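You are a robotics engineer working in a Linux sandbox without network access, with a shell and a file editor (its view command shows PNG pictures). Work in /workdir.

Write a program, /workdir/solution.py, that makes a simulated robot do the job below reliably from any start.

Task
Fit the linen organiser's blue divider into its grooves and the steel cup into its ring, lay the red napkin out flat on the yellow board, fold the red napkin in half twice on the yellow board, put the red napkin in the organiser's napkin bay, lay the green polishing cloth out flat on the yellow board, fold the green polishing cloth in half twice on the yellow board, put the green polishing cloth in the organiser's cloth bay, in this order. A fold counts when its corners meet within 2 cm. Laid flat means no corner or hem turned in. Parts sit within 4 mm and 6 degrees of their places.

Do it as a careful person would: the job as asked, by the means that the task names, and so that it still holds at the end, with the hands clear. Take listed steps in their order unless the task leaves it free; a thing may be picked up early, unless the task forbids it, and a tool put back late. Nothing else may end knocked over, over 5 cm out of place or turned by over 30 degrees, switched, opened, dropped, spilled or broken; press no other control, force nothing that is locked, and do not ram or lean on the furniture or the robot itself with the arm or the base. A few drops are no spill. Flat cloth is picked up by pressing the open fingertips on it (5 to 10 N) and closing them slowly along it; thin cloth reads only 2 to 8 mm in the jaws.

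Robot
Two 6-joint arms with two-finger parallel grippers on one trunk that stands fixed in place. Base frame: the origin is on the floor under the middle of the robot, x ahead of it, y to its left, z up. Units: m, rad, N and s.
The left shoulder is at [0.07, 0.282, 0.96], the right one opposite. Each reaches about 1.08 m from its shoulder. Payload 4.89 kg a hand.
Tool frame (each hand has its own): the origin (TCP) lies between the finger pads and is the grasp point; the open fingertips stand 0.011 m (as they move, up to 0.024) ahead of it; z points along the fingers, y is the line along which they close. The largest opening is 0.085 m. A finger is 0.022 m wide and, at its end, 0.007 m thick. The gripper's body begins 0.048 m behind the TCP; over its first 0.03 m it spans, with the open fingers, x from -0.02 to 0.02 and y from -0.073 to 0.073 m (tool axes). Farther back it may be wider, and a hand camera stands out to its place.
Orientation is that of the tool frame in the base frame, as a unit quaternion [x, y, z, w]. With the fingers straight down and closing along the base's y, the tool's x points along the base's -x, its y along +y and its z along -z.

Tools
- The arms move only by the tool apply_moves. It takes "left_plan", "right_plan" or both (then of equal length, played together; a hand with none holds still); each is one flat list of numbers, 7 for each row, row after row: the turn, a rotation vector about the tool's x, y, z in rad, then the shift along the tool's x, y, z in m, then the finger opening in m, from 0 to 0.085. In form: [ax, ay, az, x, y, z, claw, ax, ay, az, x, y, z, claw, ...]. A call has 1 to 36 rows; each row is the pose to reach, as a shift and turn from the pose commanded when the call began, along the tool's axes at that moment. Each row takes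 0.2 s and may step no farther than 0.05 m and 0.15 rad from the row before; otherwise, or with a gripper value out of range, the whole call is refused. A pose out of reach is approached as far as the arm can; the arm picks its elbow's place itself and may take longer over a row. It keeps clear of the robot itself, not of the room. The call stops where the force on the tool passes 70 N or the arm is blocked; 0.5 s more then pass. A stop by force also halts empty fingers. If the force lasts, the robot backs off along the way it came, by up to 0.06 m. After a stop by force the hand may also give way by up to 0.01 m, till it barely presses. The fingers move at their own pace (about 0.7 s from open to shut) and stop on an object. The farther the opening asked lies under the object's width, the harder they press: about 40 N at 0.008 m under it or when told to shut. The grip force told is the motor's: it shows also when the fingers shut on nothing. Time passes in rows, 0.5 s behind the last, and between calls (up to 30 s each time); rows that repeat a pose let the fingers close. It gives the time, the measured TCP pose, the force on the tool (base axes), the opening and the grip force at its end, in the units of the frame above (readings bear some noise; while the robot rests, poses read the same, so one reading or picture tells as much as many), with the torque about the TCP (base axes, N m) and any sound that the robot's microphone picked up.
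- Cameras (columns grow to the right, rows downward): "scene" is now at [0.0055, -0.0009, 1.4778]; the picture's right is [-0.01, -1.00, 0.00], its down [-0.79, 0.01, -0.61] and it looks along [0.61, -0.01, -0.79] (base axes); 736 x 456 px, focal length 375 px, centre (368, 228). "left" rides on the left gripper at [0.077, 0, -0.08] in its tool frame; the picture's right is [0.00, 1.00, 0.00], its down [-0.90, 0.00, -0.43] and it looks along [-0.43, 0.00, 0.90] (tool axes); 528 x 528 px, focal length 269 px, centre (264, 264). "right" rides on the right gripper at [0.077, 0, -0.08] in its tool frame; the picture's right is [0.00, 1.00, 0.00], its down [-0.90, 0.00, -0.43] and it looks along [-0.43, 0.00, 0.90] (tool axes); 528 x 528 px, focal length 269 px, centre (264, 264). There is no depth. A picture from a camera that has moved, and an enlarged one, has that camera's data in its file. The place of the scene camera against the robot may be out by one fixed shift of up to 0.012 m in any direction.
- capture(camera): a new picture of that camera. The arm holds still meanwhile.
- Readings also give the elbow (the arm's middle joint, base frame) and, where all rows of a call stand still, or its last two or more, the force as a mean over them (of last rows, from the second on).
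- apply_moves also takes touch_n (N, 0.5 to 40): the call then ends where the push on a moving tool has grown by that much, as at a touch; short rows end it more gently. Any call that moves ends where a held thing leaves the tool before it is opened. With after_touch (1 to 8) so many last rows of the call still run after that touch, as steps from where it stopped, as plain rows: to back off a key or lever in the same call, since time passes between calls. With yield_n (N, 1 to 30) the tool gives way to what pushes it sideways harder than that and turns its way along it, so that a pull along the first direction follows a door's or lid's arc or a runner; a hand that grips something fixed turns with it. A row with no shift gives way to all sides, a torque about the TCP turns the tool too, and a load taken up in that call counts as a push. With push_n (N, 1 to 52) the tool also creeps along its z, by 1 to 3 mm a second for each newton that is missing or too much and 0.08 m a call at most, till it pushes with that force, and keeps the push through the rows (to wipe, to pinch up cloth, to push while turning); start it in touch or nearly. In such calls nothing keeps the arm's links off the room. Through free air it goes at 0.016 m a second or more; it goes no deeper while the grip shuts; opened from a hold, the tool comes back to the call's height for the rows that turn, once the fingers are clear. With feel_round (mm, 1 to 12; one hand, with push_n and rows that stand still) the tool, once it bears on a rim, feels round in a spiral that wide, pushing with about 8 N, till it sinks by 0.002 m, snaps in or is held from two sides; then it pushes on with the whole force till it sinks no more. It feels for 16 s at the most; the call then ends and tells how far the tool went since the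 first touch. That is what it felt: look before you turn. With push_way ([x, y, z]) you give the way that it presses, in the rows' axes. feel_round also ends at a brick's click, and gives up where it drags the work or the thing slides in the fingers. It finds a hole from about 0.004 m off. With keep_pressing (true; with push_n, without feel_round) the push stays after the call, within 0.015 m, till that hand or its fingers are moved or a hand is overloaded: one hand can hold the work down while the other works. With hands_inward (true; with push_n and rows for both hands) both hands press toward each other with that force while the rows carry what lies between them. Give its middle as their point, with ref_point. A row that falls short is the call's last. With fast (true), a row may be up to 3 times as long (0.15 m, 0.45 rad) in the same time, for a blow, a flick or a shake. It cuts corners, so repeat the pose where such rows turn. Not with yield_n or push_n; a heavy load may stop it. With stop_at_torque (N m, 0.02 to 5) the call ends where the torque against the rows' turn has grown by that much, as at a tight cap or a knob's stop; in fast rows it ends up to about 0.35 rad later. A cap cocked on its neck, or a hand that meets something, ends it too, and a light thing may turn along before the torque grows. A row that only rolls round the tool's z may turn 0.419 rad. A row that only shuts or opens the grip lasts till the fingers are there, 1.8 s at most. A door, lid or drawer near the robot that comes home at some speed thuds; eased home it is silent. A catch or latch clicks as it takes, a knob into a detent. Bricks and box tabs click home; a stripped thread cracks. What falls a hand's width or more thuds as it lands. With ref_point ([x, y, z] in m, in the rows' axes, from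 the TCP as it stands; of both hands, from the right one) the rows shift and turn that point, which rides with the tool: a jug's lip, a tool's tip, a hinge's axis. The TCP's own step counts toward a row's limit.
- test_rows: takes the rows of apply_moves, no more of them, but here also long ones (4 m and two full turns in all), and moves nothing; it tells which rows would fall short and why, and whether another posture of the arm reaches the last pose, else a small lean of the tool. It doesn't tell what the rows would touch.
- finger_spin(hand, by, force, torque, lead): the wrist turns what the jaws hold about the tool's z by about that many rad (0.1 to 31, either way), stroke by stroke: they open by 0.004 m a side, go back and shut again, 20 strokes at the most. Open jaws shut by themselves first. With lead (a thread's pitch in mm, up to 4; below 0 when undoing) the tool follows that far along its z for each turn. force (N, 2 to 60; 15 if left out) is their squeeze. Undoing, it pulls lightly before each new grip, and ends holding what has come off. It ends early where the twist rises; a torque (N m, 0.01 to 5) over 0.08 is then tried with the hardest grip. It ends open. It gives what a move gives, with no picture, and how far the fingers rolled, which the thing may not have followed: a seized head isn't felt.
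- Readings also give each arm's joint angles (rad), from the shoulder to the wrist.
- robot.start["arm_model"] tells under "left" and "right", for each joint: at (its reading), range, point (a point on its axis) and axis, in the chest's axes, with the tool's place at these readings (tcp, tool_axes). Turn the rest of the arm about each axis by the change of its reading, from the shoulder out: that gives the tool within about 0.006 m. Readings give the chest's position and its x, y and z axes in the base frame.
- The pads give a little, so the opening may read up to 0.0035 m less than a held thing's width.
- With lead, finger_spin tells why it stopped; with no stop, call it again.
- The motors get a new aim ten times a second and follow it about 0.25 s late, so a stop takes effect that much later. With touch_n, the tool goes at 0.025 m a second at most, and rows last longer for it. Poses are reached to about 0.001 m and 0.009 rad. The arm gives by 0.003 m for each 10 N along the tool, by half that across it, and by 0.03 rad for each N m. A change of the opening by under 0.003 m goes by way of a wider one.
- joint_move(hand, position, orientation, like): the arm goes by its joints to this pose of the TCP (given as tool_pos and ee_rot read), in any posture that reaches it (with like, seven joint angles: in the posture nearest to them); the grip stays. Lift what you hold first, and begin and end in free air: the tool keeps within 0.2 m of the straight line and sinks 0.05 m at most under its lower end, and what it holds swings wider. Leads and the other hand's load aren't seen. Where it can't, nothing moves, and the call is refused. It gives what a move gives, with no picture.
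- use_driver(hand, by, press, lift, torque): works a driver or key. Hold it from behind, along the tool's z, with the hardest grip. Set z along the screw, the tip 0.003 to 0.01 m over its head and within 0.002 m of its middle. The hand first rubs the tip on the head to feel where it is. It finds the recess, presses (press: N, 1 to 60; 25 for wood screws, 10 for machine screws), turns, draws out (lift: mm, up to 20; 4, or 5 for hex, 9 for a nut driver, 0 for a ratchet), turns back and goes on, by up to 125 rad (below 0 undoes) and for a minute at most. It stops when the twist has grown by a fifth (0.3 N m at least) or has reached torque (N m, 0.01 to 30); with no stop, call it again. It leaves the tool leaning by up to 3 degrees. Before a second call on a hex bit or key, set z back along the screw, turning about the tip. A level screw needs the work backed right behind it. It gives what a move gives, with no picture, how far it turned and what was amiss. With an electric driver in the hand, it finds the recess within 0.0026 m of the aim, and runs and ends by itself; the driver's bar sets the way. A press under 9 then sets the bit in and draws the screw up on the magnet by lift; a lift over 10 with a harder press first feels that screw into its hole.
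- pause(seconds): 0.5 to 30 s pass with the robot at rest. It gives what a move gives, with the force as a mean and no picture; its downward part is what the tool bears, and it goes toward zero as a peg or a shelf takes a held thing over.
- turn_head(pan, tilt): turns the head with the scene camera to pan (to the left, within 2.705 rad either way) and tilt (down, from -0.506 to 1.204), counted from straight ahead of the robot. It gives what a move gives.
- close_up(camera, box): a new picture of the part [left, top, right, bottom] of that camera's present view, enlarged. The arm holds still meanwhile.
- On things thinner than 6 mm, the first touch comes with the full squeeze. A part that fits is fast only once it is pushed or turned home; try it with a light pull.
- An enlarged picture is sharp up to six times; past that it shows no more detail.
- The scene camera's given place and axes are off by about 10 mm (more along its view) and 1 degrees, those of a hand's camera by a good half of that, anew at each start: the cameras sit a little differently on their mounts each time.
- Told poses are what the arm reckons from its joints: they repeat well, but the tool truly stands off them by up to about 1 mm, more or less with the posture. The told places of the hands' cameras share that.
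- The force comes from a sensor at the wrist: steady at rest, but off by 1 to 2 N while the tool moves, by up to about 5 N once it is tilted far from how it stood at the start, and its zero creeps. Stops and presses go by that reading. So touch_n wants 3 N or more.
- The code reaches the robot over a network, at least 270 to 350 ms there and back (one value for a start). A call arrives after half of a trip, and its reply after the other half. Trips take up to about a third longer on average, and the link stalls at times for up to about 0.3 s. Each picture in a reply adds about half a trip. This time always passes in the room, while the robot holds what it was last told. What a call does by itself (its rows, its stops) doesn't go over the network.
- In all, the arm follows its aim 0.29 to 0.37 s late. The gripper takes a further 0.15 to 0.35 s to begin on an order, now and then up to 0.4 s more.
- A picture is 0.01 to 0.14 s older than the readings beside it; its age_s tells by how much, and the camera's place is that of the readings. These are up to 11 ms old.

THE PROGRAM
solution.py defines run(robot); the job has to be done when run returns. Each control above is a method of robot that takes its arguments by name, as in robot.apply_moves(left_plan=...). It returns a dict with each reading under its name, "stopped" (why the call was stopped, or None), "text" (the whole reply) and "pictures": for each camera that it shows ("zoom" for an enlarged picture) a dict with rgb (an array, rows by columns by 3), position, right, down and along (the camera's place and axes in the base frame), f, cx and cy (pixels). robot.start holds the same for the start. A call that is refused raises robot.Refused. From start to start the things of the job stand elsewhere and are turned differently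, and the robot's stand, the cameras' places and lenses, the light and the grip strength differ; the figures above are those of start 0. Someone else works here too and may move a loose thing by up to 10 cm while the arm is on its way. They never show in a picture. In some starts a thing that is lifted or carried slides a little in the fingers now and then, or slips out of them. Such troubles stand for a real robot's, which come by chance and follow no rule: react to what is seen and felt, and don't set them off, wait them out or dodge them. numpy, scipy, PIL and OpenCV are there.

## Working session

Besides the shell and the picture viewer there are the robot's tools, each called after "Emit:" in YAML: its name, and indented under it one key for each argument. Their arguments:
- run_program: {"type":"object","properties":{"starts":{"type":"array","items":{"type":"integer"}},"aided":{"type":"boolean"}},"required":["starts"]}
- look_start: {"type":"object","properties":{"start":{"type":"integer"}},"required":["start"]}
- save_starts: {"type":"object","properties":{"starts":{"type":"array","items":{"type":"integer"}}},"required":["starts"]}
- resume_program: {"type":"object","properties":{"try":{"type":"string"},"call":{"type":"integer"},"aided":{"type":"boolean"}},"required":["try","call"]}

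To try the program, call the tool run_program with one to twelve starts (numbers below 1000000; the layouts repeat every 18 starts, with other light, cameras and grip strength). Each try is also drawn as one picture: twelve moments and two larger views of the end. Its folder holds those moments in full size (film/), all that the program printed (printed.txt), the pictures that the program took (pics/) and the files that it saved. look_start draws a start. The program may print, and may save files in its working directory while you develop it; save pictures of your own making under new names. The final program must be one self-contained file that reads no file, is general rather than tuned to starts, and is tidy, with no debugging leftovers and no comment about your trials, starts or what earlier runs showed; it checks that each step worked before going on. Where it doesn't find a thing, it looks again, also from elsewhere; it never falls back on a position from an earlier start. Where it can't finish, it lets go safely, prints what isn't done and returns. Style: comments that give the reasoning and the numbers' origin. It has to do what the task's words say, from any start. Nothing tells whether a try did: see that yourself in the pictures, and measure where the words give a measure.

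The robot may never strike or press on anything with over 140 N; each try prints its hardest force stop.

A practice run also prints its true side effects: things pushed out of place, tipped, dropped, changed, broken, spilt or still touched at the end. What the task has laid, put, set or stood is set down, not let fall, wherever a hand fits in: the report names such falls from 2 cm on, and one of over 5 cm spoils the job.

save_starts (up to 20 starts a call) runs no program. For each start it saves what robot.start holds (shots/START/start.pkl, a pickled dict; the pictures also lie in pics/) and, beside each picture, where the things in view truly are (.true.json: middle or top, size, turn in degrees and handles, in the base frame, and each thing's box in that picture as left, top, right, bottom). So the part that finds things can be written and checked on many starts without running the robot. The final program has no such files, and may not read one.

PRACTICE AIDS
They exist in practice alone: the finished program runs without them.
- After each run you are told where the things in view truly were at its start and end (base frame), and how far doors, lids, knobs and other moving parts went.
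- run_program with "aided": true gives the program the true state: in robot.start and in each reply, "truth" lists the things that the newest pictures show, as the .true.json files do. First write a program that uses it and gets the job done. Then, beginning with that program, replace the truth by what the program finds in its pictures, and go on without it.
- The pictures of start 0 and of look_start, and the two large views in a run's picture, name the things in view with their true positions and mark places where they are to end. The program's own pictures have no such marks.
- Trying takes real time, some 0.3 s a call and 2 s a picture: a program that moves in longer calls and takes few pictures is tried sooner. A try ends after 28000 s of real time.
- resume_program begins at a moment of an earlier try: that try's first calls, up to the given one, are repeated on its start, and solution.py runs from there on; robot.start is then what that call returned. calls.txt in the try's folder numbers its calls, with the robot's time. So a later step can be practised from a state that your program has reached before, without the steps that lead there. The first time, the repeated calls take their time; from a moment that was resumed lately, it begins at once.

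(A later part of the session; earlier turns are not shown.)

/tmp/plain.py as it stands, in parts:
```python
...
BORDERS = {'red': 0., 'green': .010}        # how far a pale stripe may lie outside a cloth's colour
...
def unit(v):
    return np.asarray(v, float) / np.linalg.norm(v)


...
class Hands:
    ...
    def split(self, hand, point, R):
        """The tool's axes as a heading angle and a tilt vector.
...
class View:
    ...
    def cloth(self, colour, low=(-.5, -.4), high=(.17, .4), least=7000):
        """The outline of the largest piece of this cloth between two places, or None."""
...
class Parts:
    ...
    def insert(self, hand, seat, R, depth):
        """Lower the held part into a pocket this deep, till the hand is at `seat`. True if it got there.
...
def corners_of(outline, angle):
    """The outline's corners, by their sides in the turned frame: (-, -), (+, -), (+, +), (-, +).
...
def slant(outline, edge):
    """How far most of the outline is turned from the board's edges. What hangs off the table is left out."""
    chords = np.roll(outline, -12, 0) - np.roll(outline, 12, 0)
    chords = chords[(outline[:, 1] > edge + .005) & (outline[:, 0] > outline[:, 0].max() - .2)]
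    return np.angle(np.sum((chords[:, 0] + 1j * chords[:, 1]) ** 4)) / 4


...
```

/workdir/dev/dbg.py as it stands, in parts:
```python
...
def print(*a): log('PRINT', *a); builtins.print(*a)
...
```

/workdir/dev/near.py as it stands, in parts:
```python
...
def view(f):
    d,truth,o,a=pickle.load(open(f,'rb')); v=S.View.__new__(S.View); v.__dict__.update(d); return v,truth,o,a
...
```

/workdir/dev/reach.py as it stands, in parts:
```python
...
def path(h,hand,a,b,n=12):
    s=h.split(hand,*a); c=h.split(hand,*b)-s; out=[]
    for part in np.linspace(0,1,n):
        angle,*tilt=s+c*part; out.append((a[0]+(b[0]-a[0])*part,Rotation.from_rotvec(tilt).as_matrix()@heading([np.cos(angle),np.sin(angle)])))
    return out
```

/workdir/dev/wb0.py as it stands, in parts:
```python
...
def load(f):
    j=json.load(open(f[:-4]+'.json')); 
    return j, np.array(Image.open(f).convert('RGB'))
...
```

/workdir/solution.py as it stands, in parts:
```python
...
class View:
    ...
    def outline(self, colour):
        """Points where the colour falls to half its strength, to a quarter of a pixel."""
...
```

View /workdir/sheets/b.png

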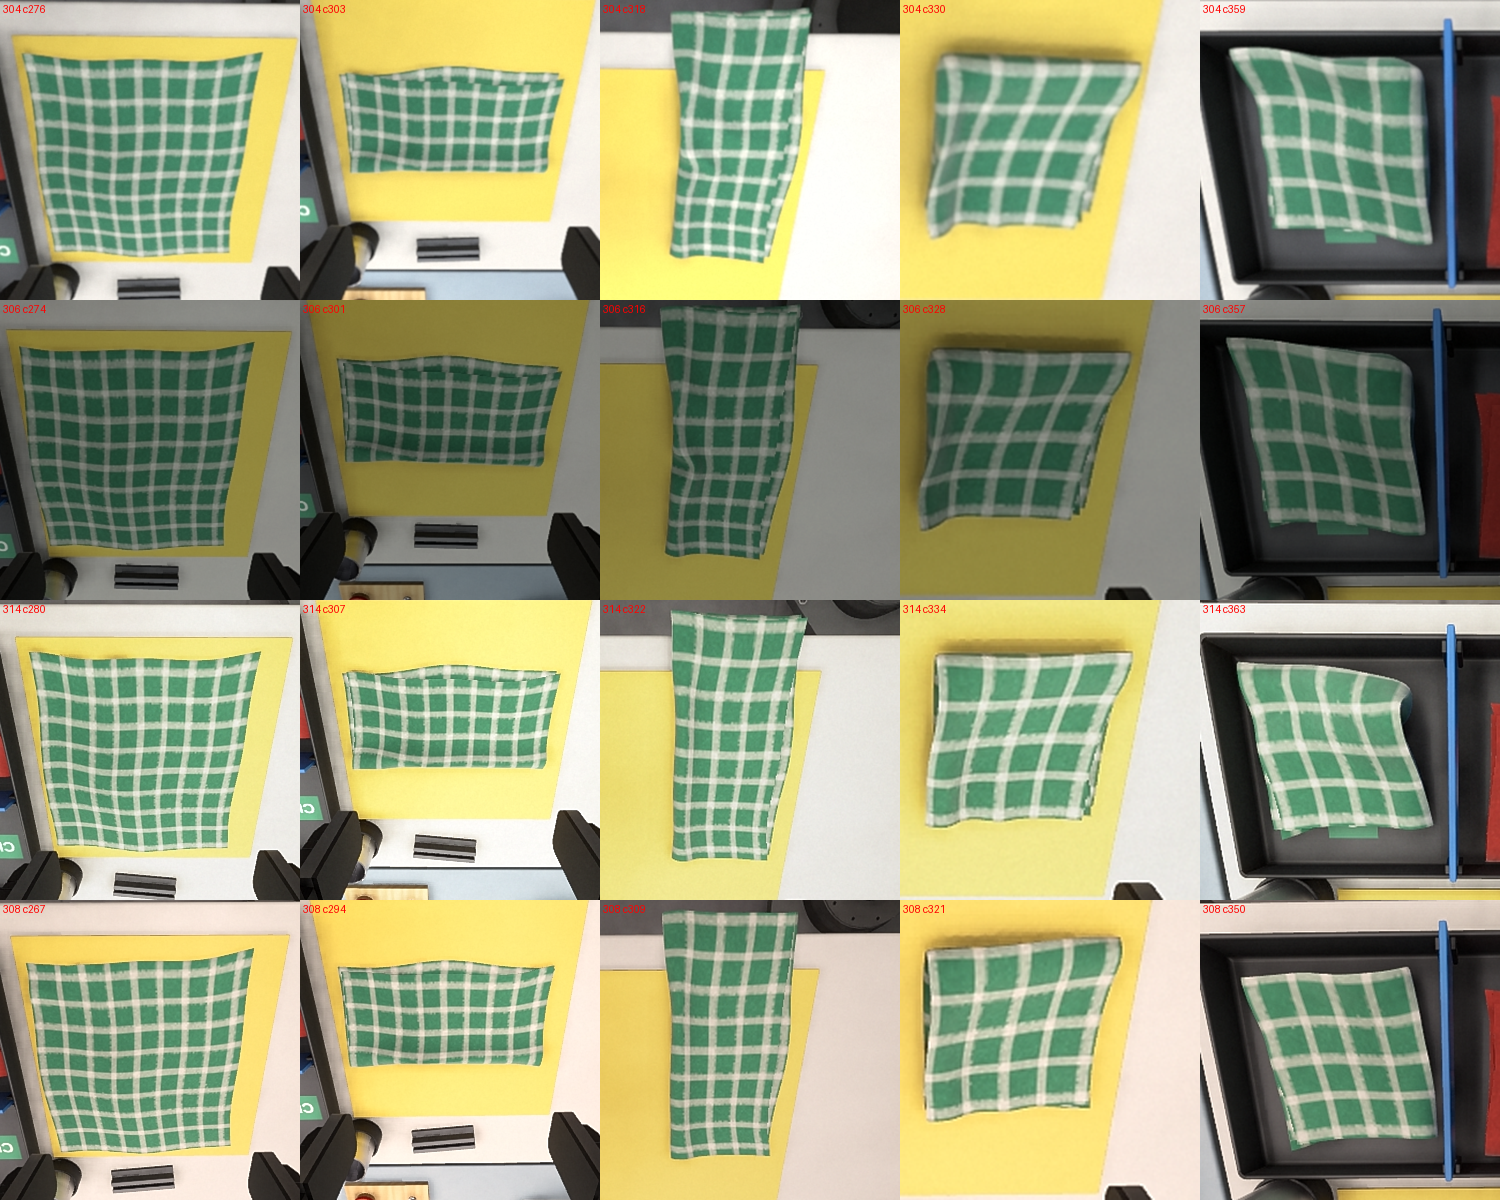

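```bash
cd /workdir; cat > dev/est1.py <<'E'
import sys,glob,re,pickle,numpy as np,cv2
from multiprocessing import Pool
sys.path.insert(0,'/workdir/dev'); from near import S,view
def job(d):
    out=[]; L=open(d+'/log.txt',errors='ignore').read().split('\n')
    vs=sorted(int(f[-7:-4]) for f in glob.glob(d+'/v???.pkl'))
    for col,name in (('red','red napkin'),('green','green polishing cloth')):
        g=lambda t:[int(l.split()[3][1:]) for l in L if l.startswith('RES %s %s'%(col[:3],t))]
        if not g('f2'): continue
        n0,n1,n2=g('flat')[0],g('f1')[0],g('f2')[0]
        ks=[k for k in vs if n0<=k<=n1]; k2=[k for k in vs if n1<=k<=n2]
        r=dict(d=d[-12:],col=col,n=len(ks)-4,n2=len(k2)-2)
        for tag,k in (('flat',ks[0]),('pre1',ks[-4]),('f1',ks[-1]),('pre',k2[-2]),('f2',k2[-1])):
            v,t,o,a=view(d+'/v%03d.pkl'%k); r[tag]=v.cloth(col); r[tag+'c']=(np.array(t[name]['own_corners'])-o)@a
        r['edge']=pickle.load(open('/workdir/dev/state/%d.pkl'%int(d.split('start')[1]),'rb'))[5]
        out.append(r)
    return out
if __name__=='__main__':
    ds=[d for r in sys.argv[1:] for d in sorted(glob.glob(f'/workdir/runs/{int(r):03d}_*'))]
    with Pool(2) as p: R=sum(p.map(job,ds),[])
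    pickle.dump(R,open('/tmp/est.pkl','wb')); print(len(R))
E
time python3 dev/est1.py 90 91 92 96 100 101; cat > dev/est2.py <<'E'
import pickle,numpy as np,sys
sys.path.insert(0,'/tmp'); import plain as S
R=pickle.load(open('/tmp/est.pkl','rb'))
np.set_printoptions(precision=1,suppress=True,linewidth=200)
for col in ('red','green'):
    A=[];B=[]
    for r in R:
        if r['col']!=col: continue
        e=r['edge']; K=lambda t:S.corners_of(r[t],S.slant(r[t],e))
        k0,k=K('flat'),K('pre1'); ln=np.linalg.norm(k0[[3,2]]-k0[:2],axis=1); far=k[[3,2]]
        cur=(far+[S.unit(s)*l for s,l in zip(k[:2]-far,ln)])[:,0]
        o=r['pre1']; b=S.BORDERS[col]
        us=o[np.abs(o[:,1]-e)<.008,0]; ub=o[np.abs(o[:,1]+.138)<.005,0]
        t=r['pre1c'][:2,0]; f=r['f1c']
        res=np.mean([f[0,0]-f[3,0],f[1,0]-f[2,0]]); skew=(f[1,1]-f[2,1])-(f[0,1]-f[3,1])
        sp=np.linalg.norm(r['f2c'][:,None]-r['f2c'],axis=2).max()
        A.append(np.r_[cur-t,us.min()+b-t[0],us.max()-b-t[1],ub.min()-t[0],ub.max()-t[1],res,skew,sp]*1000)
        o=r['pre']; k=K('pre'); c=r['prec']; tm=c[::3,0]
        B.append(np.r_[k[3,0]-tm.mean(),[o[o[:,1]>k[3,1]-x,0].min()-tm.mean() for x in (.012,.016,.022)],k[3,0]-tm.min(),[o[o[:,1]>k[3,1]-x,0].min()-tm.min() for x in (.012,.016,.022)]]*1000)
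    A=np.array(A);B=np.array(B)
    print(col,len(A),'cur L R | edge L R | board L R | across skew f2'); print(' mean',A.mean(0)); print(' sd  ',A.std(0)); print(' min ',A.min(0)); print(' max ',A.max(0))
    for name,i in (('edge',2),('board',4)):
        d=A[:,:2].mean(1)-A[:,i:i+2].mean(1); p=np.polyfit(d,A[:,6],1)
        print(' ',name,'cur-new mean %.1f sd %.1f slope %.2f; across sd after %.1f (slope -1: %.1f), mean with slope -1 %.1f'%(d.mean(),d.std(),p[0],(A[:,6]-np.polyval(p,d)).std(),(A[:,6]+d).std(),(A[:,6]+d).mean()))
    o=np.argsort(A[:,6]); print('  by across:',[ '%.1f:%.1f/%.1f'%tuple(A[x][:,6:9].mean(0)) for x in np.array_split(o,6)])
    print('  far est: vs mean | vs min',B.mean(0),B.std(0),B.max(0))
E
python3 dev/est2.py
```

```text
142
red 71 cur L R | edge L R | board L R | across skew f2
 mean [ 0.9 -4.   2.2 -2.9  2.4 -0.4 -1.3  2.7  9.8]
 sd   [1.2 0.9 0.9 0.8 0.8 0.8 0.9 2.3 2.3]
 min  [-0.9 -6.   0.5 -4.8  0.6 -2.7 -3.5 -3.5  5.1]
 max  [ 5.7 -2.   4.6 -0.9  4.4  1.2  0.7  7.8 15.7]
  edge cur-new mean -1.2 sd 0.5 slope -0.47; across sd after 0.9 (slope -1: 1.0), mean with slope -1 -2.5
  board cur-new mean -2.5 sd 0.8 slope -0.30; across sd after 0.9 (slope -1: 1.1), mean with slope -1 -3.8
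  by across: ['-2.7:1.5/9.8', '-2.0:1.9/10.5', '-1.5:2.5/8.9', '-1.1:1.8/10.1', '-0.6:3.1/9.1', '0.2:5.7/10.1']
  far est: vs mean | vs min [-2.6 -0.9 -0.9 -1.  -1.4  0.3  0.3  0.2] [1.3 1.1 1.  1.  1.  0.9 0.9 0.9] [0.3 2.  2.  2.  0.7 2.3 2.3 2.3]
green 71 cur L R | edge L R | board L R | across skew f2
 mean [-7.8 -2.1  2.9 -7.9  3.9  1.7 -2.7  4.1 11.1]
 sd   [1.  5.8 0.8 3.8 1.  2.7 2.2 4.6 3.3]
 min  [-10.3  -9.1   1.5 -14.3   0.5  -5.3  -8.1  -9.2   6.7]
 max  [-5.5 12.3  6.1  1.2  6.1  7.6  1.4 15.6 24.3]
  edge cur-new mean -2.5 sd 1.9 slope -0.88; across sd after 1.4 (slope -1: 1.5), mean with slope -1 -5.2
  board cur-new mean -7.8 sd 3.1 slope -0.60; across sd after 1.2 (slope -1: 1.7), mean with slope -1 -10.5
  by across: ['-6.6:-1.9/12.4', '-4.2:1.2/12.4', '-2.7:5.0/9.7', '-1.7:4.7/11.3', '-1.0:7.4/10.3', '-0.0:8.5/10.7']
  far est: vs mean | vs min [-2.1 -0.6 -0.6 -0.7 -0.3  1.3  1.2  1.2] [1.9 1.4 1.3 1.3 1.6 1.  1.  1. ] [4.4 2.5 2.1 2.1 7.6 4.5 3.4 3.4]
real	0m58.444s
user	1m37.530s
sys	0m11.322s
```

```bash
cd /workdir/dev; ls src; grep -n "SECOND_AIM\|FIRST_AIM\|BORDERS" src/*.py; wc -l /workdir/solution.py
```

```text
a_head.py
b_motion.py
c_vision.py
d_eyes.py
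e_parts.py
f_cloths.py
g_run.py
src/a_head.py:26:BORDERS = {'red': 0., 'green': .010}        # how far a pale stripe may lie outside a cloth's colour
src/c_vision.py:181:        piece = cv2.dilate(piece, np.ones((2 * round(BORDERS[colour] * 1000) + 1,) * 2))
src/f_cloths.py:56:    FIRST_AIM = {'red': (-.003, .002), 'green': (-.009, .002)}
src/f_cloths.py:57:    SECOND_AIM = .004, -.006    # a top layer that is 6 mm too long would make the fold stand on edge in the jaws
src/f_cloths.py:347:            shifts[hand] = (free - corner)[:2] + self.FIRST_AIM[colour]
src/f_cloths.py:377:            near = self.outline[np.abs(self.outline[:, 1] - self.eyes.edge) < .008, 0].min() + BORDERS[colour]
src/f_cloths.py:380:                across, along = self.SECOND_AIM
1451 /workdir/solution.py
```

```bash
cd /workdir/dev; cat src/f_cloths.py
```

```text
# ---------------------------------------------------------------- the cloths

def corners_of(outline, angle):
    """The outline's corners, by their sides in the turned frame: (-, -), (+, -), (+, +), (-, +).

    Blur rounds a corner off by about a pixel, 2 mm, which is added again.
    """
    ways = np.array([-U - V, U - V, U + V, V - U]) @ spin(UP, angle).T
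    return outline[(outline @ ways.T).argmax(0)] + ways * .002


def slant(outline, edge):
    """How far most of the outline is turned from the board's edges. What hangs off the table is left out."""
    chords = np.roll(outline, -12, 0) - np.roll(outline, 12, 0)
    chords = chords[(outline[:, 1] > edge + .005) & (outline[:, 0] > outline[:, 0].max() - .2)]
    return np.angle(np.sum((chords[:, 0] + 1j * chords[:, 1]) ** 4)) / 4


def pose_of(corners):
    """The middle of four corners, and how far their sides are turned."""
    sides = np.roll(corners, -1, 0) - corners
    return corners.mean(0), bearing(sides[0] - sides[2] + np.cross(sides[1] - sides[3], UP))


def measures(corners, length, width):
    """Whether the corners make this rectangle, to the 2 cm that the job allows."""
    sides = np.linalg.norm(np.roll(corners, -1, 0) - corners, axis=1)
    diagonals = np.linalg.norm(corners[:2] - corners[2:], axis=1)
    misses = np.r_[np.sort(sides) - [width, width, length, length], diagonals - np.hypot(length, width)]
    return np.abs(misses).max() < .025


def short(claw):
    """How far the fingertips stand behind their shut place at this opening."""
    return TIP - np.interp(claw, (0, .02, .04, .06, OPEN), (TIP, .0237, .0222, .0185, .011))


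def rolled(roll):
    """Tool axes with the fingers swung from straight down toward +v, closing in that same plane."""
    return spin(U, roll) @ heading(U)


class Cloths:
    """Lays out, folds and stows the cloths.

    A pinch leaves a lasting crease, which shortens the cloth and spoils the folds. So a cloth is
    slid till a hem sticks out over the table's edge, and is taken there with a finger on each face.
    """

    PRESS = 7           # newtons: amid the 5 to 10 at which fingertips carry flat cloth along
    CREASE = 15         # newtons: twice as hard, to leave a lasting crease
    OVERHANG = .022     # a longer hem droops too steeply to be scooped up
    BITE = .019         # how much of it comes between the pads
    SPOT = np.array([.015, -.005, 0])   # where an open cloth lies: all on the board, and far from the other one
    # A folded-over layer settles aside as it is let go, the thicker green one more. These (u, v) aims make up for it.
    FIRST_AIM = {'red': (-.003, .002), 'green': (-.009, .002)}
    SECOND_AIM = .004, -.006    # a top layer that is 6 mm too long would make the fold stand on edge in the jaws
    # The way that a packet is drawn into its bay, from v. For the cloth bay, the cup bars the other one.
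    STOW_TURN = {'red': -np.pi / 2, 'green': 0.}
    # Where that stroke begins and ends, sideways. The green packet's lowest layer flares as it hangs, and a
    # slanted stroke combs it outward, where a straight one may roll it under.
    SLANT = {'red': (0, 0), 'green': (-.022, .007)}

    def __init__(self, hands, eyes):
        self.hands, self.eyes = hands, eyes
        self.view = None        # the last picture of the cloth in work
        self.outline = None     # its outline there
        self.corners = None     # and its corners

    def find(self, colour, first=RIGHT):
        """The cloth's outline. The right camera sees all of the board, the left one the table before it."""
        stations = {RIGHT: ((0, -.11, .34), V), LEFT: ((-.30, 0, .33), U)}
        for hand in sorted(HANDS, key=lambda hand: hand != first):
            self.hands.park(*set(HANDS) - {hand})
            self.view = self.eyes.look(hand, *stations[hand])
            outline = self.view.cloth(colour)
            if outline is not None:
                return outline
        raise Unfinished(f'the {colour} cloth was not found')

    def look(self, colour, first=RIGHT):
        self.outline = self.find(colour, first)
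        self.corners = corners_of(self.outline, slant(self.outline, self.eyes.edge))
        return self.corners

    def alight(self, hand, point, R, claw):
        """Bring the open fingertips to 5 mm over a point of the cloth."""
        hands = self.hands
        hands.park(*set(HANDS) - {hand})
        point = flat(point) + UP * (ground(point) - short(claw))
        hands.travel({hand: (point + UP * .08, R, claw)}, hold=0)
        hands.go({hand: [(point + UP * height, R, claw) for height in (.04, .025, .015, .009, .005)]}, hold=1)

    def rise(self, hand):
        self.hands.go({hand: (self.hands.pos(hand) + UP * .05, None, None)}, step=.025)

    def slide(self, hand, point, R, legs, claw=OPEN):
        """Press the open fingertips on a point, and draw the cloth along. Each leg is a place and a turn."""
        hands = self.hands
        self.alight(hand, point, R, claw)
        stops = [flat(hands.pos(hand))] * 4
        for place, angle in legs:
            change = np.r_[place[:2], angle] - stops[-1]
            rows = int(max(np.linalg.norm(change[:2]) / .012, abs(change[2]) / .06)) + 2
            stops += list(stops[-1] + np.outer(np.arange(1, rows + 1) / rows, change))
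        stops += stops[-1:]
        for first in range(0, len(stops), ROWS):
            height = hands.pos(hand)[2]
            hands.play({hand: [(np.array([u, v, height]), spin(UP, angle) @ R, claw)
                               for u, v, angle in stops[first:first + ROWS]]}, push_n=self.PRESS)
        self.rise(hand)

    def pat(self, point, angle, claw):
        """Press the fingertips hard on the cloth, side by side along u as turned by this angle."""
        self.alight(RIGHT, point, spin(UP, angle) @ heading(V), claw)
        self.hands.press(RIGHT, self.CREASE, 6)
        self.rise(RIGHT)

    def scoop(self, hand, u, most=OPEN, roll=1., claw=.06, droop=.028):
        """Take the hem that sticks out over the table's edge. True if it is held, and thinner than `most`.

        Shut on straight, the drooping hem would buckle. So the lower finger first rises along the
        table's face till it carries the hem, and then stays where it is while the upper one comes down.
        """
        hands, R = self.hands, rolled(roll)

        def lower_tip(v, z, claw):
            tip = np.array([u, self.eyes.edge + v, TABLE + z])
            return tip + R[:, 2] * short(claw) + R[:, 1] * claw / 2, R, claw
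        hands.travel({hand: lower_tip(-.028, -droop, claw)}, hold=0)
        hands.go({hand: lower_tip(-.004, -droop, claw)}, step=.01, hold=1)
        shutting = [lower_tip(-.003, .001, left) for left in np.linspace(claw - .01, 0, round(claw / .0101))]
        hands.go({hand: [lower_tip(-.004, 0, claw)] + shutting}, step=.008, hold=1)
        hands.grip(0, hand)
        if hands.holds(hand) and hands.gap(hand) < most:
            return True
        self.draw_out(hand, claw=.03)
        return False

    def draw_out(self, *holding, claw=.012):
        """Open a little, and draw the lower finger out from under the hem."""
        hands = self.hands
        hands.grip(claw, *holding)
        back = {hand: -V * np.sign(hands.rot(hand)[1, 2]) for hand in holding}
        hands.go({hand: [(hands.pos(hand) + back[hand] * x + UP * z, None, None) for x, z in ((.03, .003), (.04, .04))]
                  for hand in holding}, step=.008)

    def carry(self, grips, stops, step=.02, hold=0):
        """Move the hands through stops of (v, z, roll), each one counted from its own point."""
        return self.hands.go({hand: [(point + [0, v, z], rolled(roll), None) for v, z, roll in stops]
                              for hand, point in grips.items()}, step=step, hold=hold)

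    def make_room(self):
        """Draw the green cloth back if it reaches into the red one's place, as it may after freeing the cup."""
        outline, corner = self.find('green', LEFT), self.SPOT + (V - U) * (CLOTHS['red'] / 2 + .008)
        over = outline[outline[:, 1] < corner[1], 0].max(initial=-1) - corner[0]
        if over > 0:
            middle = outline.mean(0)
            self.slide(LEFT, middle, heading(U), [(middle - U * (over + .005), 0)])

    def sweep(self, side, first, last):
        """Press the left fingertips on the cloth, and move the one on this side by 4 mm a row. The other stays."""
        point, R = self.hands.pos(LEFT), self.hands.rot(LEFT)
        claws = np.r_[[first] * 3, np.linspace(first, last, int(abs(last - first) / .004) + 1), [last] * 4]
        # The fingers are a row late. A row without any shift would wait for them, hence the 0.4 mm.
        shifts = [(.0004 * (row % 2), side * (late - first) / 2, short(late) - short(first))
                  for row, late in enumerate(np.r_[first, claws])]
        self.hands.play({LEFT: [(point + R @ shift, R, claw) for shift, claw in zip(shifts, claws)]}, push_n=self.PRESS)

    def hop(self, point, angle, side, path):
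        """Pinch a dart into the hem, and lift it along the path. True if the fingers had hold of it.

        The dart runs across the hem, so its crease shortens no layer of the folds.
        """
        hands, claw = self.hands, .05       # between fingers under 40 mm apart, the cloth may not buckle
        self.alight(LEFT, point - V * side * claw / 2, spin(UP, angle) @ heading(U), claw)
        self.sweep(side, claw, 0)
        hands.grip(0, LEFT)
        held = hands.holds(LEFT)
        if held:
            hands.go({LEFT: [(flat(hands.pos(LEFT)) + shift, None, None) for shift in path]}, step=.01, hold=1)
        self.sweep(side, 0, claw + .006)
        self.rise(LEFT)
        return held

    def hang_out(self, corners, green):
        """Slide the red cloth toward the table's edge, till its inner corner is near v = 0.01. True if it was moved.

        Some 60 mm then hang down. Their weight keeps the hem taut as it passes the board's corner;
        that of 130 mm would draw the cloth off the table. `green` is the v where the other cloth begins.
        """
        edge = self.eyes.edge
        if corners[1, 1] < edge - .008:     # the outer corner hardly droops, so it tells where the inner one is
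            out = min(.05, corners[1, 1] + CLOTHS['red'] - .01)
        elif corners[2, 1] > green + .015:
            out = min(.03, corners[2, 1] - .01)
        else:                               # the inner corner is hidden
            out = .025
        # The dart is made before the board's edge, and over 30 mm of hem ahead of it would turn under.
        back = np.clip(corners[2, 0] + BOARD[0] - .016, 0, .02)
        if out > .005:
            point = np.array([corners[:, 0].mean(), edge + out + .016, 0])
            self.slide(LEFT, point, heading(V), [(point - V * out - U * back, 0)])
        return out > .005

    def cross_edge(self, colour):
        """Bring the +u hem up on the board, whose edge is a wall to it.

        A lifted dart clears some 80 mm of the hem to each side. The hem's outer end passes beside the
        board, so one dart near its inner end will do.
        """
        step, side = -BOARD[0], 1 if colour == 'red' else -1
        for attempt in range(4):
            corners, outline = self.look(colour, LEFT), self.outline
            angle = bearing(corners[2] - corners[1]) - np.pi / 2
            hem = outline[((outline - corners[1]) @ spin(UP, angle) @ U > -.014)
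                          & (outline[:, 1] > corners[1, 1] + .02) & (np.abs(outline[:, 1]) < BOARD[1])]
            if hem[:, 0].min(initial=1) > step + .002:
                return
            if colour == 'red':     # the green cloth overlaps it, and must stay out of the pinch
                green = self.view.cloth('green')
                green = 1 if green is None else green[green[:, 0] > step - .05, 1].min(initial=1)
                if attempt == 0 and self.hang_out(corners, green):
                    continue
                v = min(np.clip(-.025, corners[2, 1] - .045, corners[2, 1] - .015), green - .012)
            else:
                v = corners[1, 1] + .015
            # The dart is 18 mm behind the hem, but both fingers must stand on one side of the board's edge.
            u = hem[np.abs(hem[:, 1] - v + side * .025).argmin(), 0]
            u = (u if u > step + .035 else min(u, step - .025 * abs(angle))) - .018
            # The hem lands while it moves away from its inner corner, which then trails and cannot turn under.
            if colour == 'red':
                path = (0, .005, .055), (.06, .025, .055), (.095, .005, .012), (.10, .005, .004)
            else:
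                far = max(step + .07 - u, .05)
                path = (0, -.005, .04), (far - .035, -.05, .04), (far - .005, -.035, .012), (far, -.035, .004)
            if self.hop(np.array([u, v, 0]), angle, side, path):
                return
        raise Unfinished(f"the {colour} cloth could not be lifted over the board's edge")

    def lay_out(self, colour):
        """Bring the open cloth to the middle of the board by stages, with a look after each.

        It is always pulled by its leading hem. Pushed or turned while a hem hangs off the table, it would buckle.
        """
        size, step, edge, hand = CLOTHS[colour], -BOARD[0], self.eyes.edge, LEFT
        if colour == 'red':
            self.make_room()
        self.cross_edge(colour)
        for _ in range(6):
            corners = self.look(colour, hand)
            angle = bearing(corners[2] - corners[1]) - np.pi / 2
            middle, ahead, hand = corners.mean(0), spin(UP, angle) @ U, RIGHT
            lead = corners[1:3].mean(0) - ahead * .025
            if middle[1] > .04:                     # first into line with the board
                point = corners[:2].mean(0) + V * .035
                self.slide(LEFT, point, heading(V), [(point - V * (middle[1] + .01), 0)])
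                hand = LEFT
            elif middle[0] > step + .08:            # last, when it is mostly on the board, into place
                middle, angle = pose_of(corners)
                if (np.abs(corners[:, :2]) < BOARD - .002).all() and abs(angle) < .1:
                    if colour == 'green':           # its dart has left a ridge, 40 mm from a corner that is to be held
                        self.pat(corners[1] + spin(UP, angle) @ [-.018, .04, 0], angle, .012)
                        corners = self.look(colour)
                    # A turned-in corner or hem shortens a side, a diagonal or the area.
                    area = cv2.contourArea(np.float32(self.outline[:, :2]))
                    if measures(corners, size, size) and area > .88 * size ** 2:
                        return
                    break
                if corners[:2, 1].min() < edge + .005:      # what hangs off the table is not seen
                    middle = corners[2:].mean(0) - spin(UP, angle) @ V * size / 2
                lead = unit(self.SPOT - middle) * min(.08, 2 * np.linalg.norm(self.SPOT - middle))
                self.slide(RIGHT, middle + lead, spin(UP, angle) @ heading(V),
                           [(self.SPOT + lead @ spin(UP, angle), -angle)])
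            elif lead[0] < step + .015:             # too little of it is on the board for both fingers to stand there
                self.slide(LEFT, lead - U * .05, heading(U), [(lead - U * .02, 0)])
                hand = LEFT
            else:
                self.slide(RIGHT, lead, spin(UP, angle) @ heading(U),
                           [((self.SPOT[0] + size / 2 - .03, lead[1]), -.6 * angle)])
        raise Unfinished(f'the {colour} cloth would not lie flat on the board')

    def present(self, colour, u, quarters=0):
        """Turn the cloth, and slide it till its -v hem sticks out over the table's edge. Returns its corners."""
        hem, corners, turn = self.eyes.edge - self.OVERHANG, np.roll(self.corners, quarters, 0), quarters * np.pi / 2
        lengths = np.linalg.norm(corners[[3, 2]] - corners[:2], axis=1)
        packet = lengths.mean() < .2
        strip = not packet and np.linalg.norm(corners[3] - corners[2]) < .2
        for _ in range(5):
            if packet:      # its fold is stiff, and stands out straight
                middle, angle = corners.mean(0), bearing(corners[1] - corners[0])
            else:           # its hem droops, so the far corners and the sides' lengths tell where that is
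                far = corners[[3, 2]]
                corners[:2] = far + [unit(side) * length for side, length in zip(corners[:2] - far, lengths)]
                middle, angle = pose_of(corners)
                if not strip:       # it is open, and will fold between its sides' middles
                    angle = bearing(corners[1:3].sum(0) - corners[::3].sum(0))
            misses = corners[:2, 1] - hem
            straight = strip or np.abs(misses).max() < .009     # turned at the table's edge, a strip would bow
            if straight and abs(corners[:2, 0].mean() - u) < .012 and abs(misses.mean()) < .005:
                return corners
            end = np.array([u, hem, 0]) + (middle - corners[:2].mean(0)) @ spin(UP, angle)
            legs = [(0 * U, -angle)] if turn else []
            self.slide(RIGHT, middle, spin(UP, angle + turn) @ heading(V), legs + [(end, -angle)],
                       .05 if packet else OPEN)     # wider, a finger would land on the packet's raised fold
            corners, turn = self.look(colour), 0.
        raise Unfinished(f"the {colour} cloth's hem would not come to the table's edge")

    def retreat(self, colour):
        """After a missed scoop, slide the cloth back from the table's edge, to measure it anew."""
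        middle = self.look(colour).mean(0)
        self.slide(RIGHT, middle, heading(V), [(middle * U, 0)])
        self.look(colour)

    def fold_once(self, colour):
        """Lift the cloth by two corners, lay its free hem down, and lay the held hem on that one."""
        hands, edge, size = self.hands, self.eyes.edge, CLOTHS[colour]
        # One layer reads up to 3 mm; more is a buckled hem. The last try takes what it gets.
        for most in (.005, .005, OPEN):
            corners = self.present(colour, .01)
            grips = {LEFT: corners[0, 0] + .018, RIGHT: corners[1, 0] - .018}
            # This pose swings the right shoulder out of the place where the left wrist goes to scoop.
            hands.travel({RIGHT: (np.array([grips[RIGHT], .03, .15]), rolled(.9), .06)}, hold=0)
            if self.scoop(LEFT, grips[LEFT], most):
                self.carry({LEFT: U * grips[LEFT]}, [(edge, .004, .5)])
                if self.scoop(RIGHT, grips[RIGHT], most):
                    break
                self.draw_out(LEFT)
            self.retreat(colour)
        else:
            raise Unfinished(f'the {colour} cloth could not be taken by its corners')
        hang, hem = size - self.BITE, -size / 4
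        points = {hand: U * (u - .007) for hand, u in grips.items()}       # the corners are to lie well on the yellow
        # Drawn in over the table's edge, the free hem is stroked backward and cannot turn under.
        self.carry(points, [(edge + .007, .03, .5), (-.12, .15, .4), (-.12, hang + .02, .3),
                            (edge - .033, hang + .02, .3), (edge - .033, hang - .035, .3)], hold=2)
        # The fold forms where the hands turn back, so they stop there and cut no corner.
        self.carry(points, [(hem + .06, hang - .035, .3), (hem + .15, hang - .123, .3)], .013)
        self.carry(points, [(hem + .085, .07, .35)], .013, 2)
        # Each hand's camera now sees the free corner that it has to meet.
        shifts = {}
        for index, (hand, corner) in enumerate(zip(HANDS, corners)):
            free = np.array([corner[0], hem, 0])
            outline = self.eyes.snap(hand).cloth(colour, free[:2] - (.15, .05), free[:2] + (.15, .08), 2000)
            if outline is not None:
                free = corners_of(outline, 0)[index]
            shifts[hand] = (free - corner)[:2] + self.FIRST_AIM[colour]
        across = np.mean([shift[0] for shift in shifts.values()])
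        hands.go({hand: [(np.array([grips[hand] + across, edge + shift[1] + v, z]), rolled(.9), None)
                         for v, z in ((.02, .035), (.003, .019))] for hand, shift in shifts.items()}, step=.01, hold=1)
        self.draw_out(*grips)
        if not measures(self.look(colour), size, size / 2):
            raise Unfinished(f"the {colour} cloth's first fold is not true")

    def crease(self):
        """Press the strip's fold flat on the half that is carried over next.

        Left round, that fold stands up as a roll when it is bent, and keeps the packet's corners apart.
        """
        middle, angle = pose_of(self.corners)
        turn = spin(UP, angle)
        outline = (self.outline - middle) @ turn
        for u in (OPEN / 2, .072):      # the open fingers press the middle, the end and two places between
            v = outline[np.abs(outline[:, 0] - u) < .03, 1].max() - .008
            self.pat(middle + turn @ [u, v, 0], angle, OPEN)

    def fold_again(self, colour):
        """Carry one end of the strip over onto the other. If the strip hung, its two layers would splay."""
        size, quarters = CLOTHS[colour], -1
        self.crease()
        for _ in range(3):
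            corners, quarters = self.present(colour, -.066, quarters), 0
            # Held off its middle, the end droops to one side and stays curled. Only the left hand
            # can roll over, and it reaches no farther than u = -0.058.
            grip = min(corners[:2, 0].mean() + .003, -.058)
            # The open side at the table's edge, before it droops. No yellow trims the outline's border there.
            near = self.outline[np.abs(self.outline[:, 1] - self.eyes.edge) < .008, 0].min() + BORDERS[colour]
            self.hands.park(RIGHT)
            if self.scoop(LEFT, grip):
                across, along = self.SECOND_AIM
                start = self.eyes.edge - .003
                end = corners[3, 1] - (start - corners[0, 1]) + along
                # The arc is flatter than a half circle, so that it leaves the other end lying still.
                radius = (end - start) / 2
                self.carry({LEFT: U * grip}, [(start + radius * (1 - np.cos(angle)), .8 * radius * np.sin(angle), roll)
                                              for angle, roll in np.linspace((.3, 1.), (2.6, -.9), 9)], .015)
                self.carry({LEFT: U * (grip + corners[3, 0] - near + across)}, [(end, .019, -.9)], .01, 1)
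                self.draw_out(LEFT)
                self.look(colour)
                if np.abs(rectangle(self.outline)[2] - size / 2 - .01).max() < .028:      # its height enlarges it
                    return
            self.retreat(colour)
            if not measures(self.corners, size, size / 2):
                break
        raise Unfinished(f"the {colour} cloth's second fold is not true")

    def over_bay(self, colour, aside, way, z, roll, swing=0.):
        """A goal for the right hand, from a bay's middle. `way` runs to the wall that the packet is drawn over."""
        turn = spin(UP, self.eyes.organiser[2] + self.STOW_TURN[colour])
        point = self.eyes.in_organiser(BAYS[colour]) + turn @ [aside, way, z]
        return point, spin(UP, swing) @ turn @ rolled(roll), None

    def lay_down(self, colour):
        """Draw the hanging packet in over its bay's far wall, which strokes the free hems backward.

        The wall is at 0.085, and the hems may hang 15 mm behind the fingertips. One that came down
        inside would turn under.
        """
        hands, goal, (first, last) = self.hands, partial(self.over_bay, colour), self.SLANT[colour]
        clear = WALL + CLOTHS[colour] / 2 - self.BITE       # the height at which the hems pass the wall
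        for stance in ((.7, 0), (.9, 0), (1.1, 0), (1.1, -.2)):     # each is more in the arm's line, to reach farther
            beyond = goal(first, .105, clear + .02, *stance)
            if hands.reaches(RIGHT, *beyond[:2]):
                break
        hands.go({RIGHT: [goal(0, -.02, .18, .7), beyond]}, step=.02, hold=2)
        far = np.linalg.norm(flat(hands.pos(RIGHT)) - goal(first, 0, 0, 0)[0]) - .002       # as far as the arm got
        hands.go({RIGHT: [goal(first, far, clear - .015, *stance), goal(last, .03, WALL + .06, .7),
                          goal(last, -.032, .042, .55)]}, step=.01, hold=1)

    def stow(self, colour):
        """Take the packet by the middle of its last fold, which keeps the layers in line, and lay it in its bay."""
        hands, edge = self.hands, self.eyes.edge
        self.eyes.find_organiser()
        # Four flat layers read up to 5 mm. More is a fold that stands on edge in the jaws, and leaves the
        # inner layers loose.
        for most in (.0058, .0058, OPEN):
            grip = self.present(colour, .075)[:2, 0].mean()
            if self.scoop(RIGHT, grip, most, 1.2, OPEN, .015):
                break
            self.retreat(colour)
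        else:
            raise Unfinished(f'the folded {colour} cloth could not be taken')
        self.carry({RIGHT: U * grip}, [(edge + .007, .03, 1.), (-.14, .18, .7)])
        self.lay_down(colour)
        # The lower finger stays nearly still as the hand opens, and is then drawn out along itself.
        hands.go({RIGHT: (hands.pos(RIGHT) + hands.rot(RIGHT)[:, 1] * .008, None, .024)}, hold=3)
        hands.go({RIGHT: [self.over_bay(colour, self.SLANT[colour][1], way, z, .55)
                          for way, z in ((-.041, .072), (-.05, .12))]}, step=.008, hold=1)
        if not self.stowed(colour, self.eyes.look(RIGHT, *self.eyes.OVER_BAYS)):
            raise Unfinished(f'the {colour} cloth does not lie folded in its bay')

    def stowed(self, colour, view):
        bay, half = self.eyes.in_organiser(BAYS[colour])[:2], CLOTHS[colour] / 2
        outline = view.cloth(colour, bay - .13, bay + .13)
        if outline is None:
            return False
        # Off the board, the pale border is added all round, and the packet's height enlarges it too.
        middle, _, size = rectangle(outline)
        return np.abs(middle[:2] - bay).max() < .04 and half - .03 < size[1] and size[0] < half + .065
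```

```bash
cd /workdir/dev; cp -r src src_ctx18_run101; python3 - <<'E'
p='src/f_cloths.py'
s=open(p).read()
old="""            # The open side at the table's edge, before it droops. No yellow trims the outline's border there.
            near = self.outline[np.abs(self.outline[:, 1] - self.eyes.edge) < .008, 0].min() + BORDERS[colour]
"""
new="""            # The open side's u at both ends. The near one is taken at the table's edge, before it droops,
            # and no yellow trims the outline's border there.
            us, vs = self.outline[:, :2].T
            near = us[np.abs(vs - self.eyes.edge) < .008].min() + BORDERS[colour]
            far = us[vs > corners[3, 1] - .016].min()
"""
assert old in s
s=s.replace(old,new)
s=s.replace("(grip + corners[3, 0] - near + across)","(grip + far - near + across)")
s=s.replace("SECOND_AIM = .004, -.006 ","SECOND_AIM = .002, -.006 ")
open(p,'w').write(s)
E
cat est2.py | head -60; ./mk.sh; awk 'length>120' /workdir/solution.py | wc -l; python3 -c "import ast;ast.parse(open('/workdir/solution.py').read())"; grep -n "truth\|open(" /workdir/solution.py | head
```

```text
import pickle,numpy as np,sys
sys.path.insert(0,'/tmp'); import plain as S
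R=pickle.load(open('/tmp/est.pkl','rb'))
np.set_printoptions(precision=1,suppress=True,linewidth=200)
for col in ('red','green'):
    A=[];B=[]
    for r in R:
        if r['col']!=col: continue
        e=r['edge']; K=lambda t:S.corners_of(r[t],S.slant(r[t],e))
        k0,k=K('flat'),K('pre1'); ln=np.linalg.norm(k0[[3,2]]-k0[:2],axis=1); far=k[[3,2]]
        cur=(far+[S.unit(s)*l for s,l in zip(k[:2]-far,ln)])[:,0]
        o=r['pre1']; b=S.BORDERS[col]
        us=o[np.abs(o[:,1]-e)<.008,0]; ub=o[np.abs(o[:,1]+.138)<.005,0]
        t=r['pre1c'][:2,0]; f=r['f1c']
        res=np.mean([f[0,0]-f[3,0],f[1,0]-f[2,0]]); skew=(f[1,1]-f[2,1])-(f[0,1]-f[3,1])
        sp=np.linalg.norm(r['f2c'][:,None]-r['f2c'],axis=2).max()
        A.append(np.r_[cur-t,us.min()+b-t[0],us.max()-b-t[1],ub.min()-t[0],ub.max()-t[1],res,skew,sp]*1000)
        o=r['pre']; k=K('pre'); c=r['prec']; tm=c[::3,0]
        B.append(np.r_[k[3,0]-tm.mean(),[o[o[:,1]>k[3,1]-x,0].min()-tm.mean() for x in (.012,.016,.022)],k[3,0]-tm.min(),[o[o[:,1]>k[3,1]-x,0].min()-tm.min() for x in (.012,.016,.022)]]*1000)
    A=np.array(A);B=np.array(B)
    print(col,len(A),'cur L R | edge L R | board L R | across skew f2'); print(' mean',A.mean(0)); print(' sd  ',A.std(0)); print(' min ',A.min(0)); print(' max ',A.max(0))
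    for name,i in (('edge',2),('board',4)):
        d=A[:,:2].mean(1)-A[:,i:i+2].mean(1); p=np.polyfit(d,A[:,6],1)
        print(' ',name,'cur-new mean %.1f sd %.1f slope %.2f; across sd after %.1f (slope -1: %.1f), mean with slope -1 %.1f'%(d.mean(),d.std(),p[0],(A[:,6]-np.polyval(p,d)).std(),(A[:,6]+d).std(),(A[:,6]+d).mean()))
    o=np.argsort(A[:,6]); print('  by across:',[ '%.1f:%.1f/%.1f'%tuple(A[x][:,6:9].mean(0)) for x in np.array_split(o,6)])
    print('  far est: vs mean | vs min',B.mean(0),B.std(0),B.max(0))
ok
0
```

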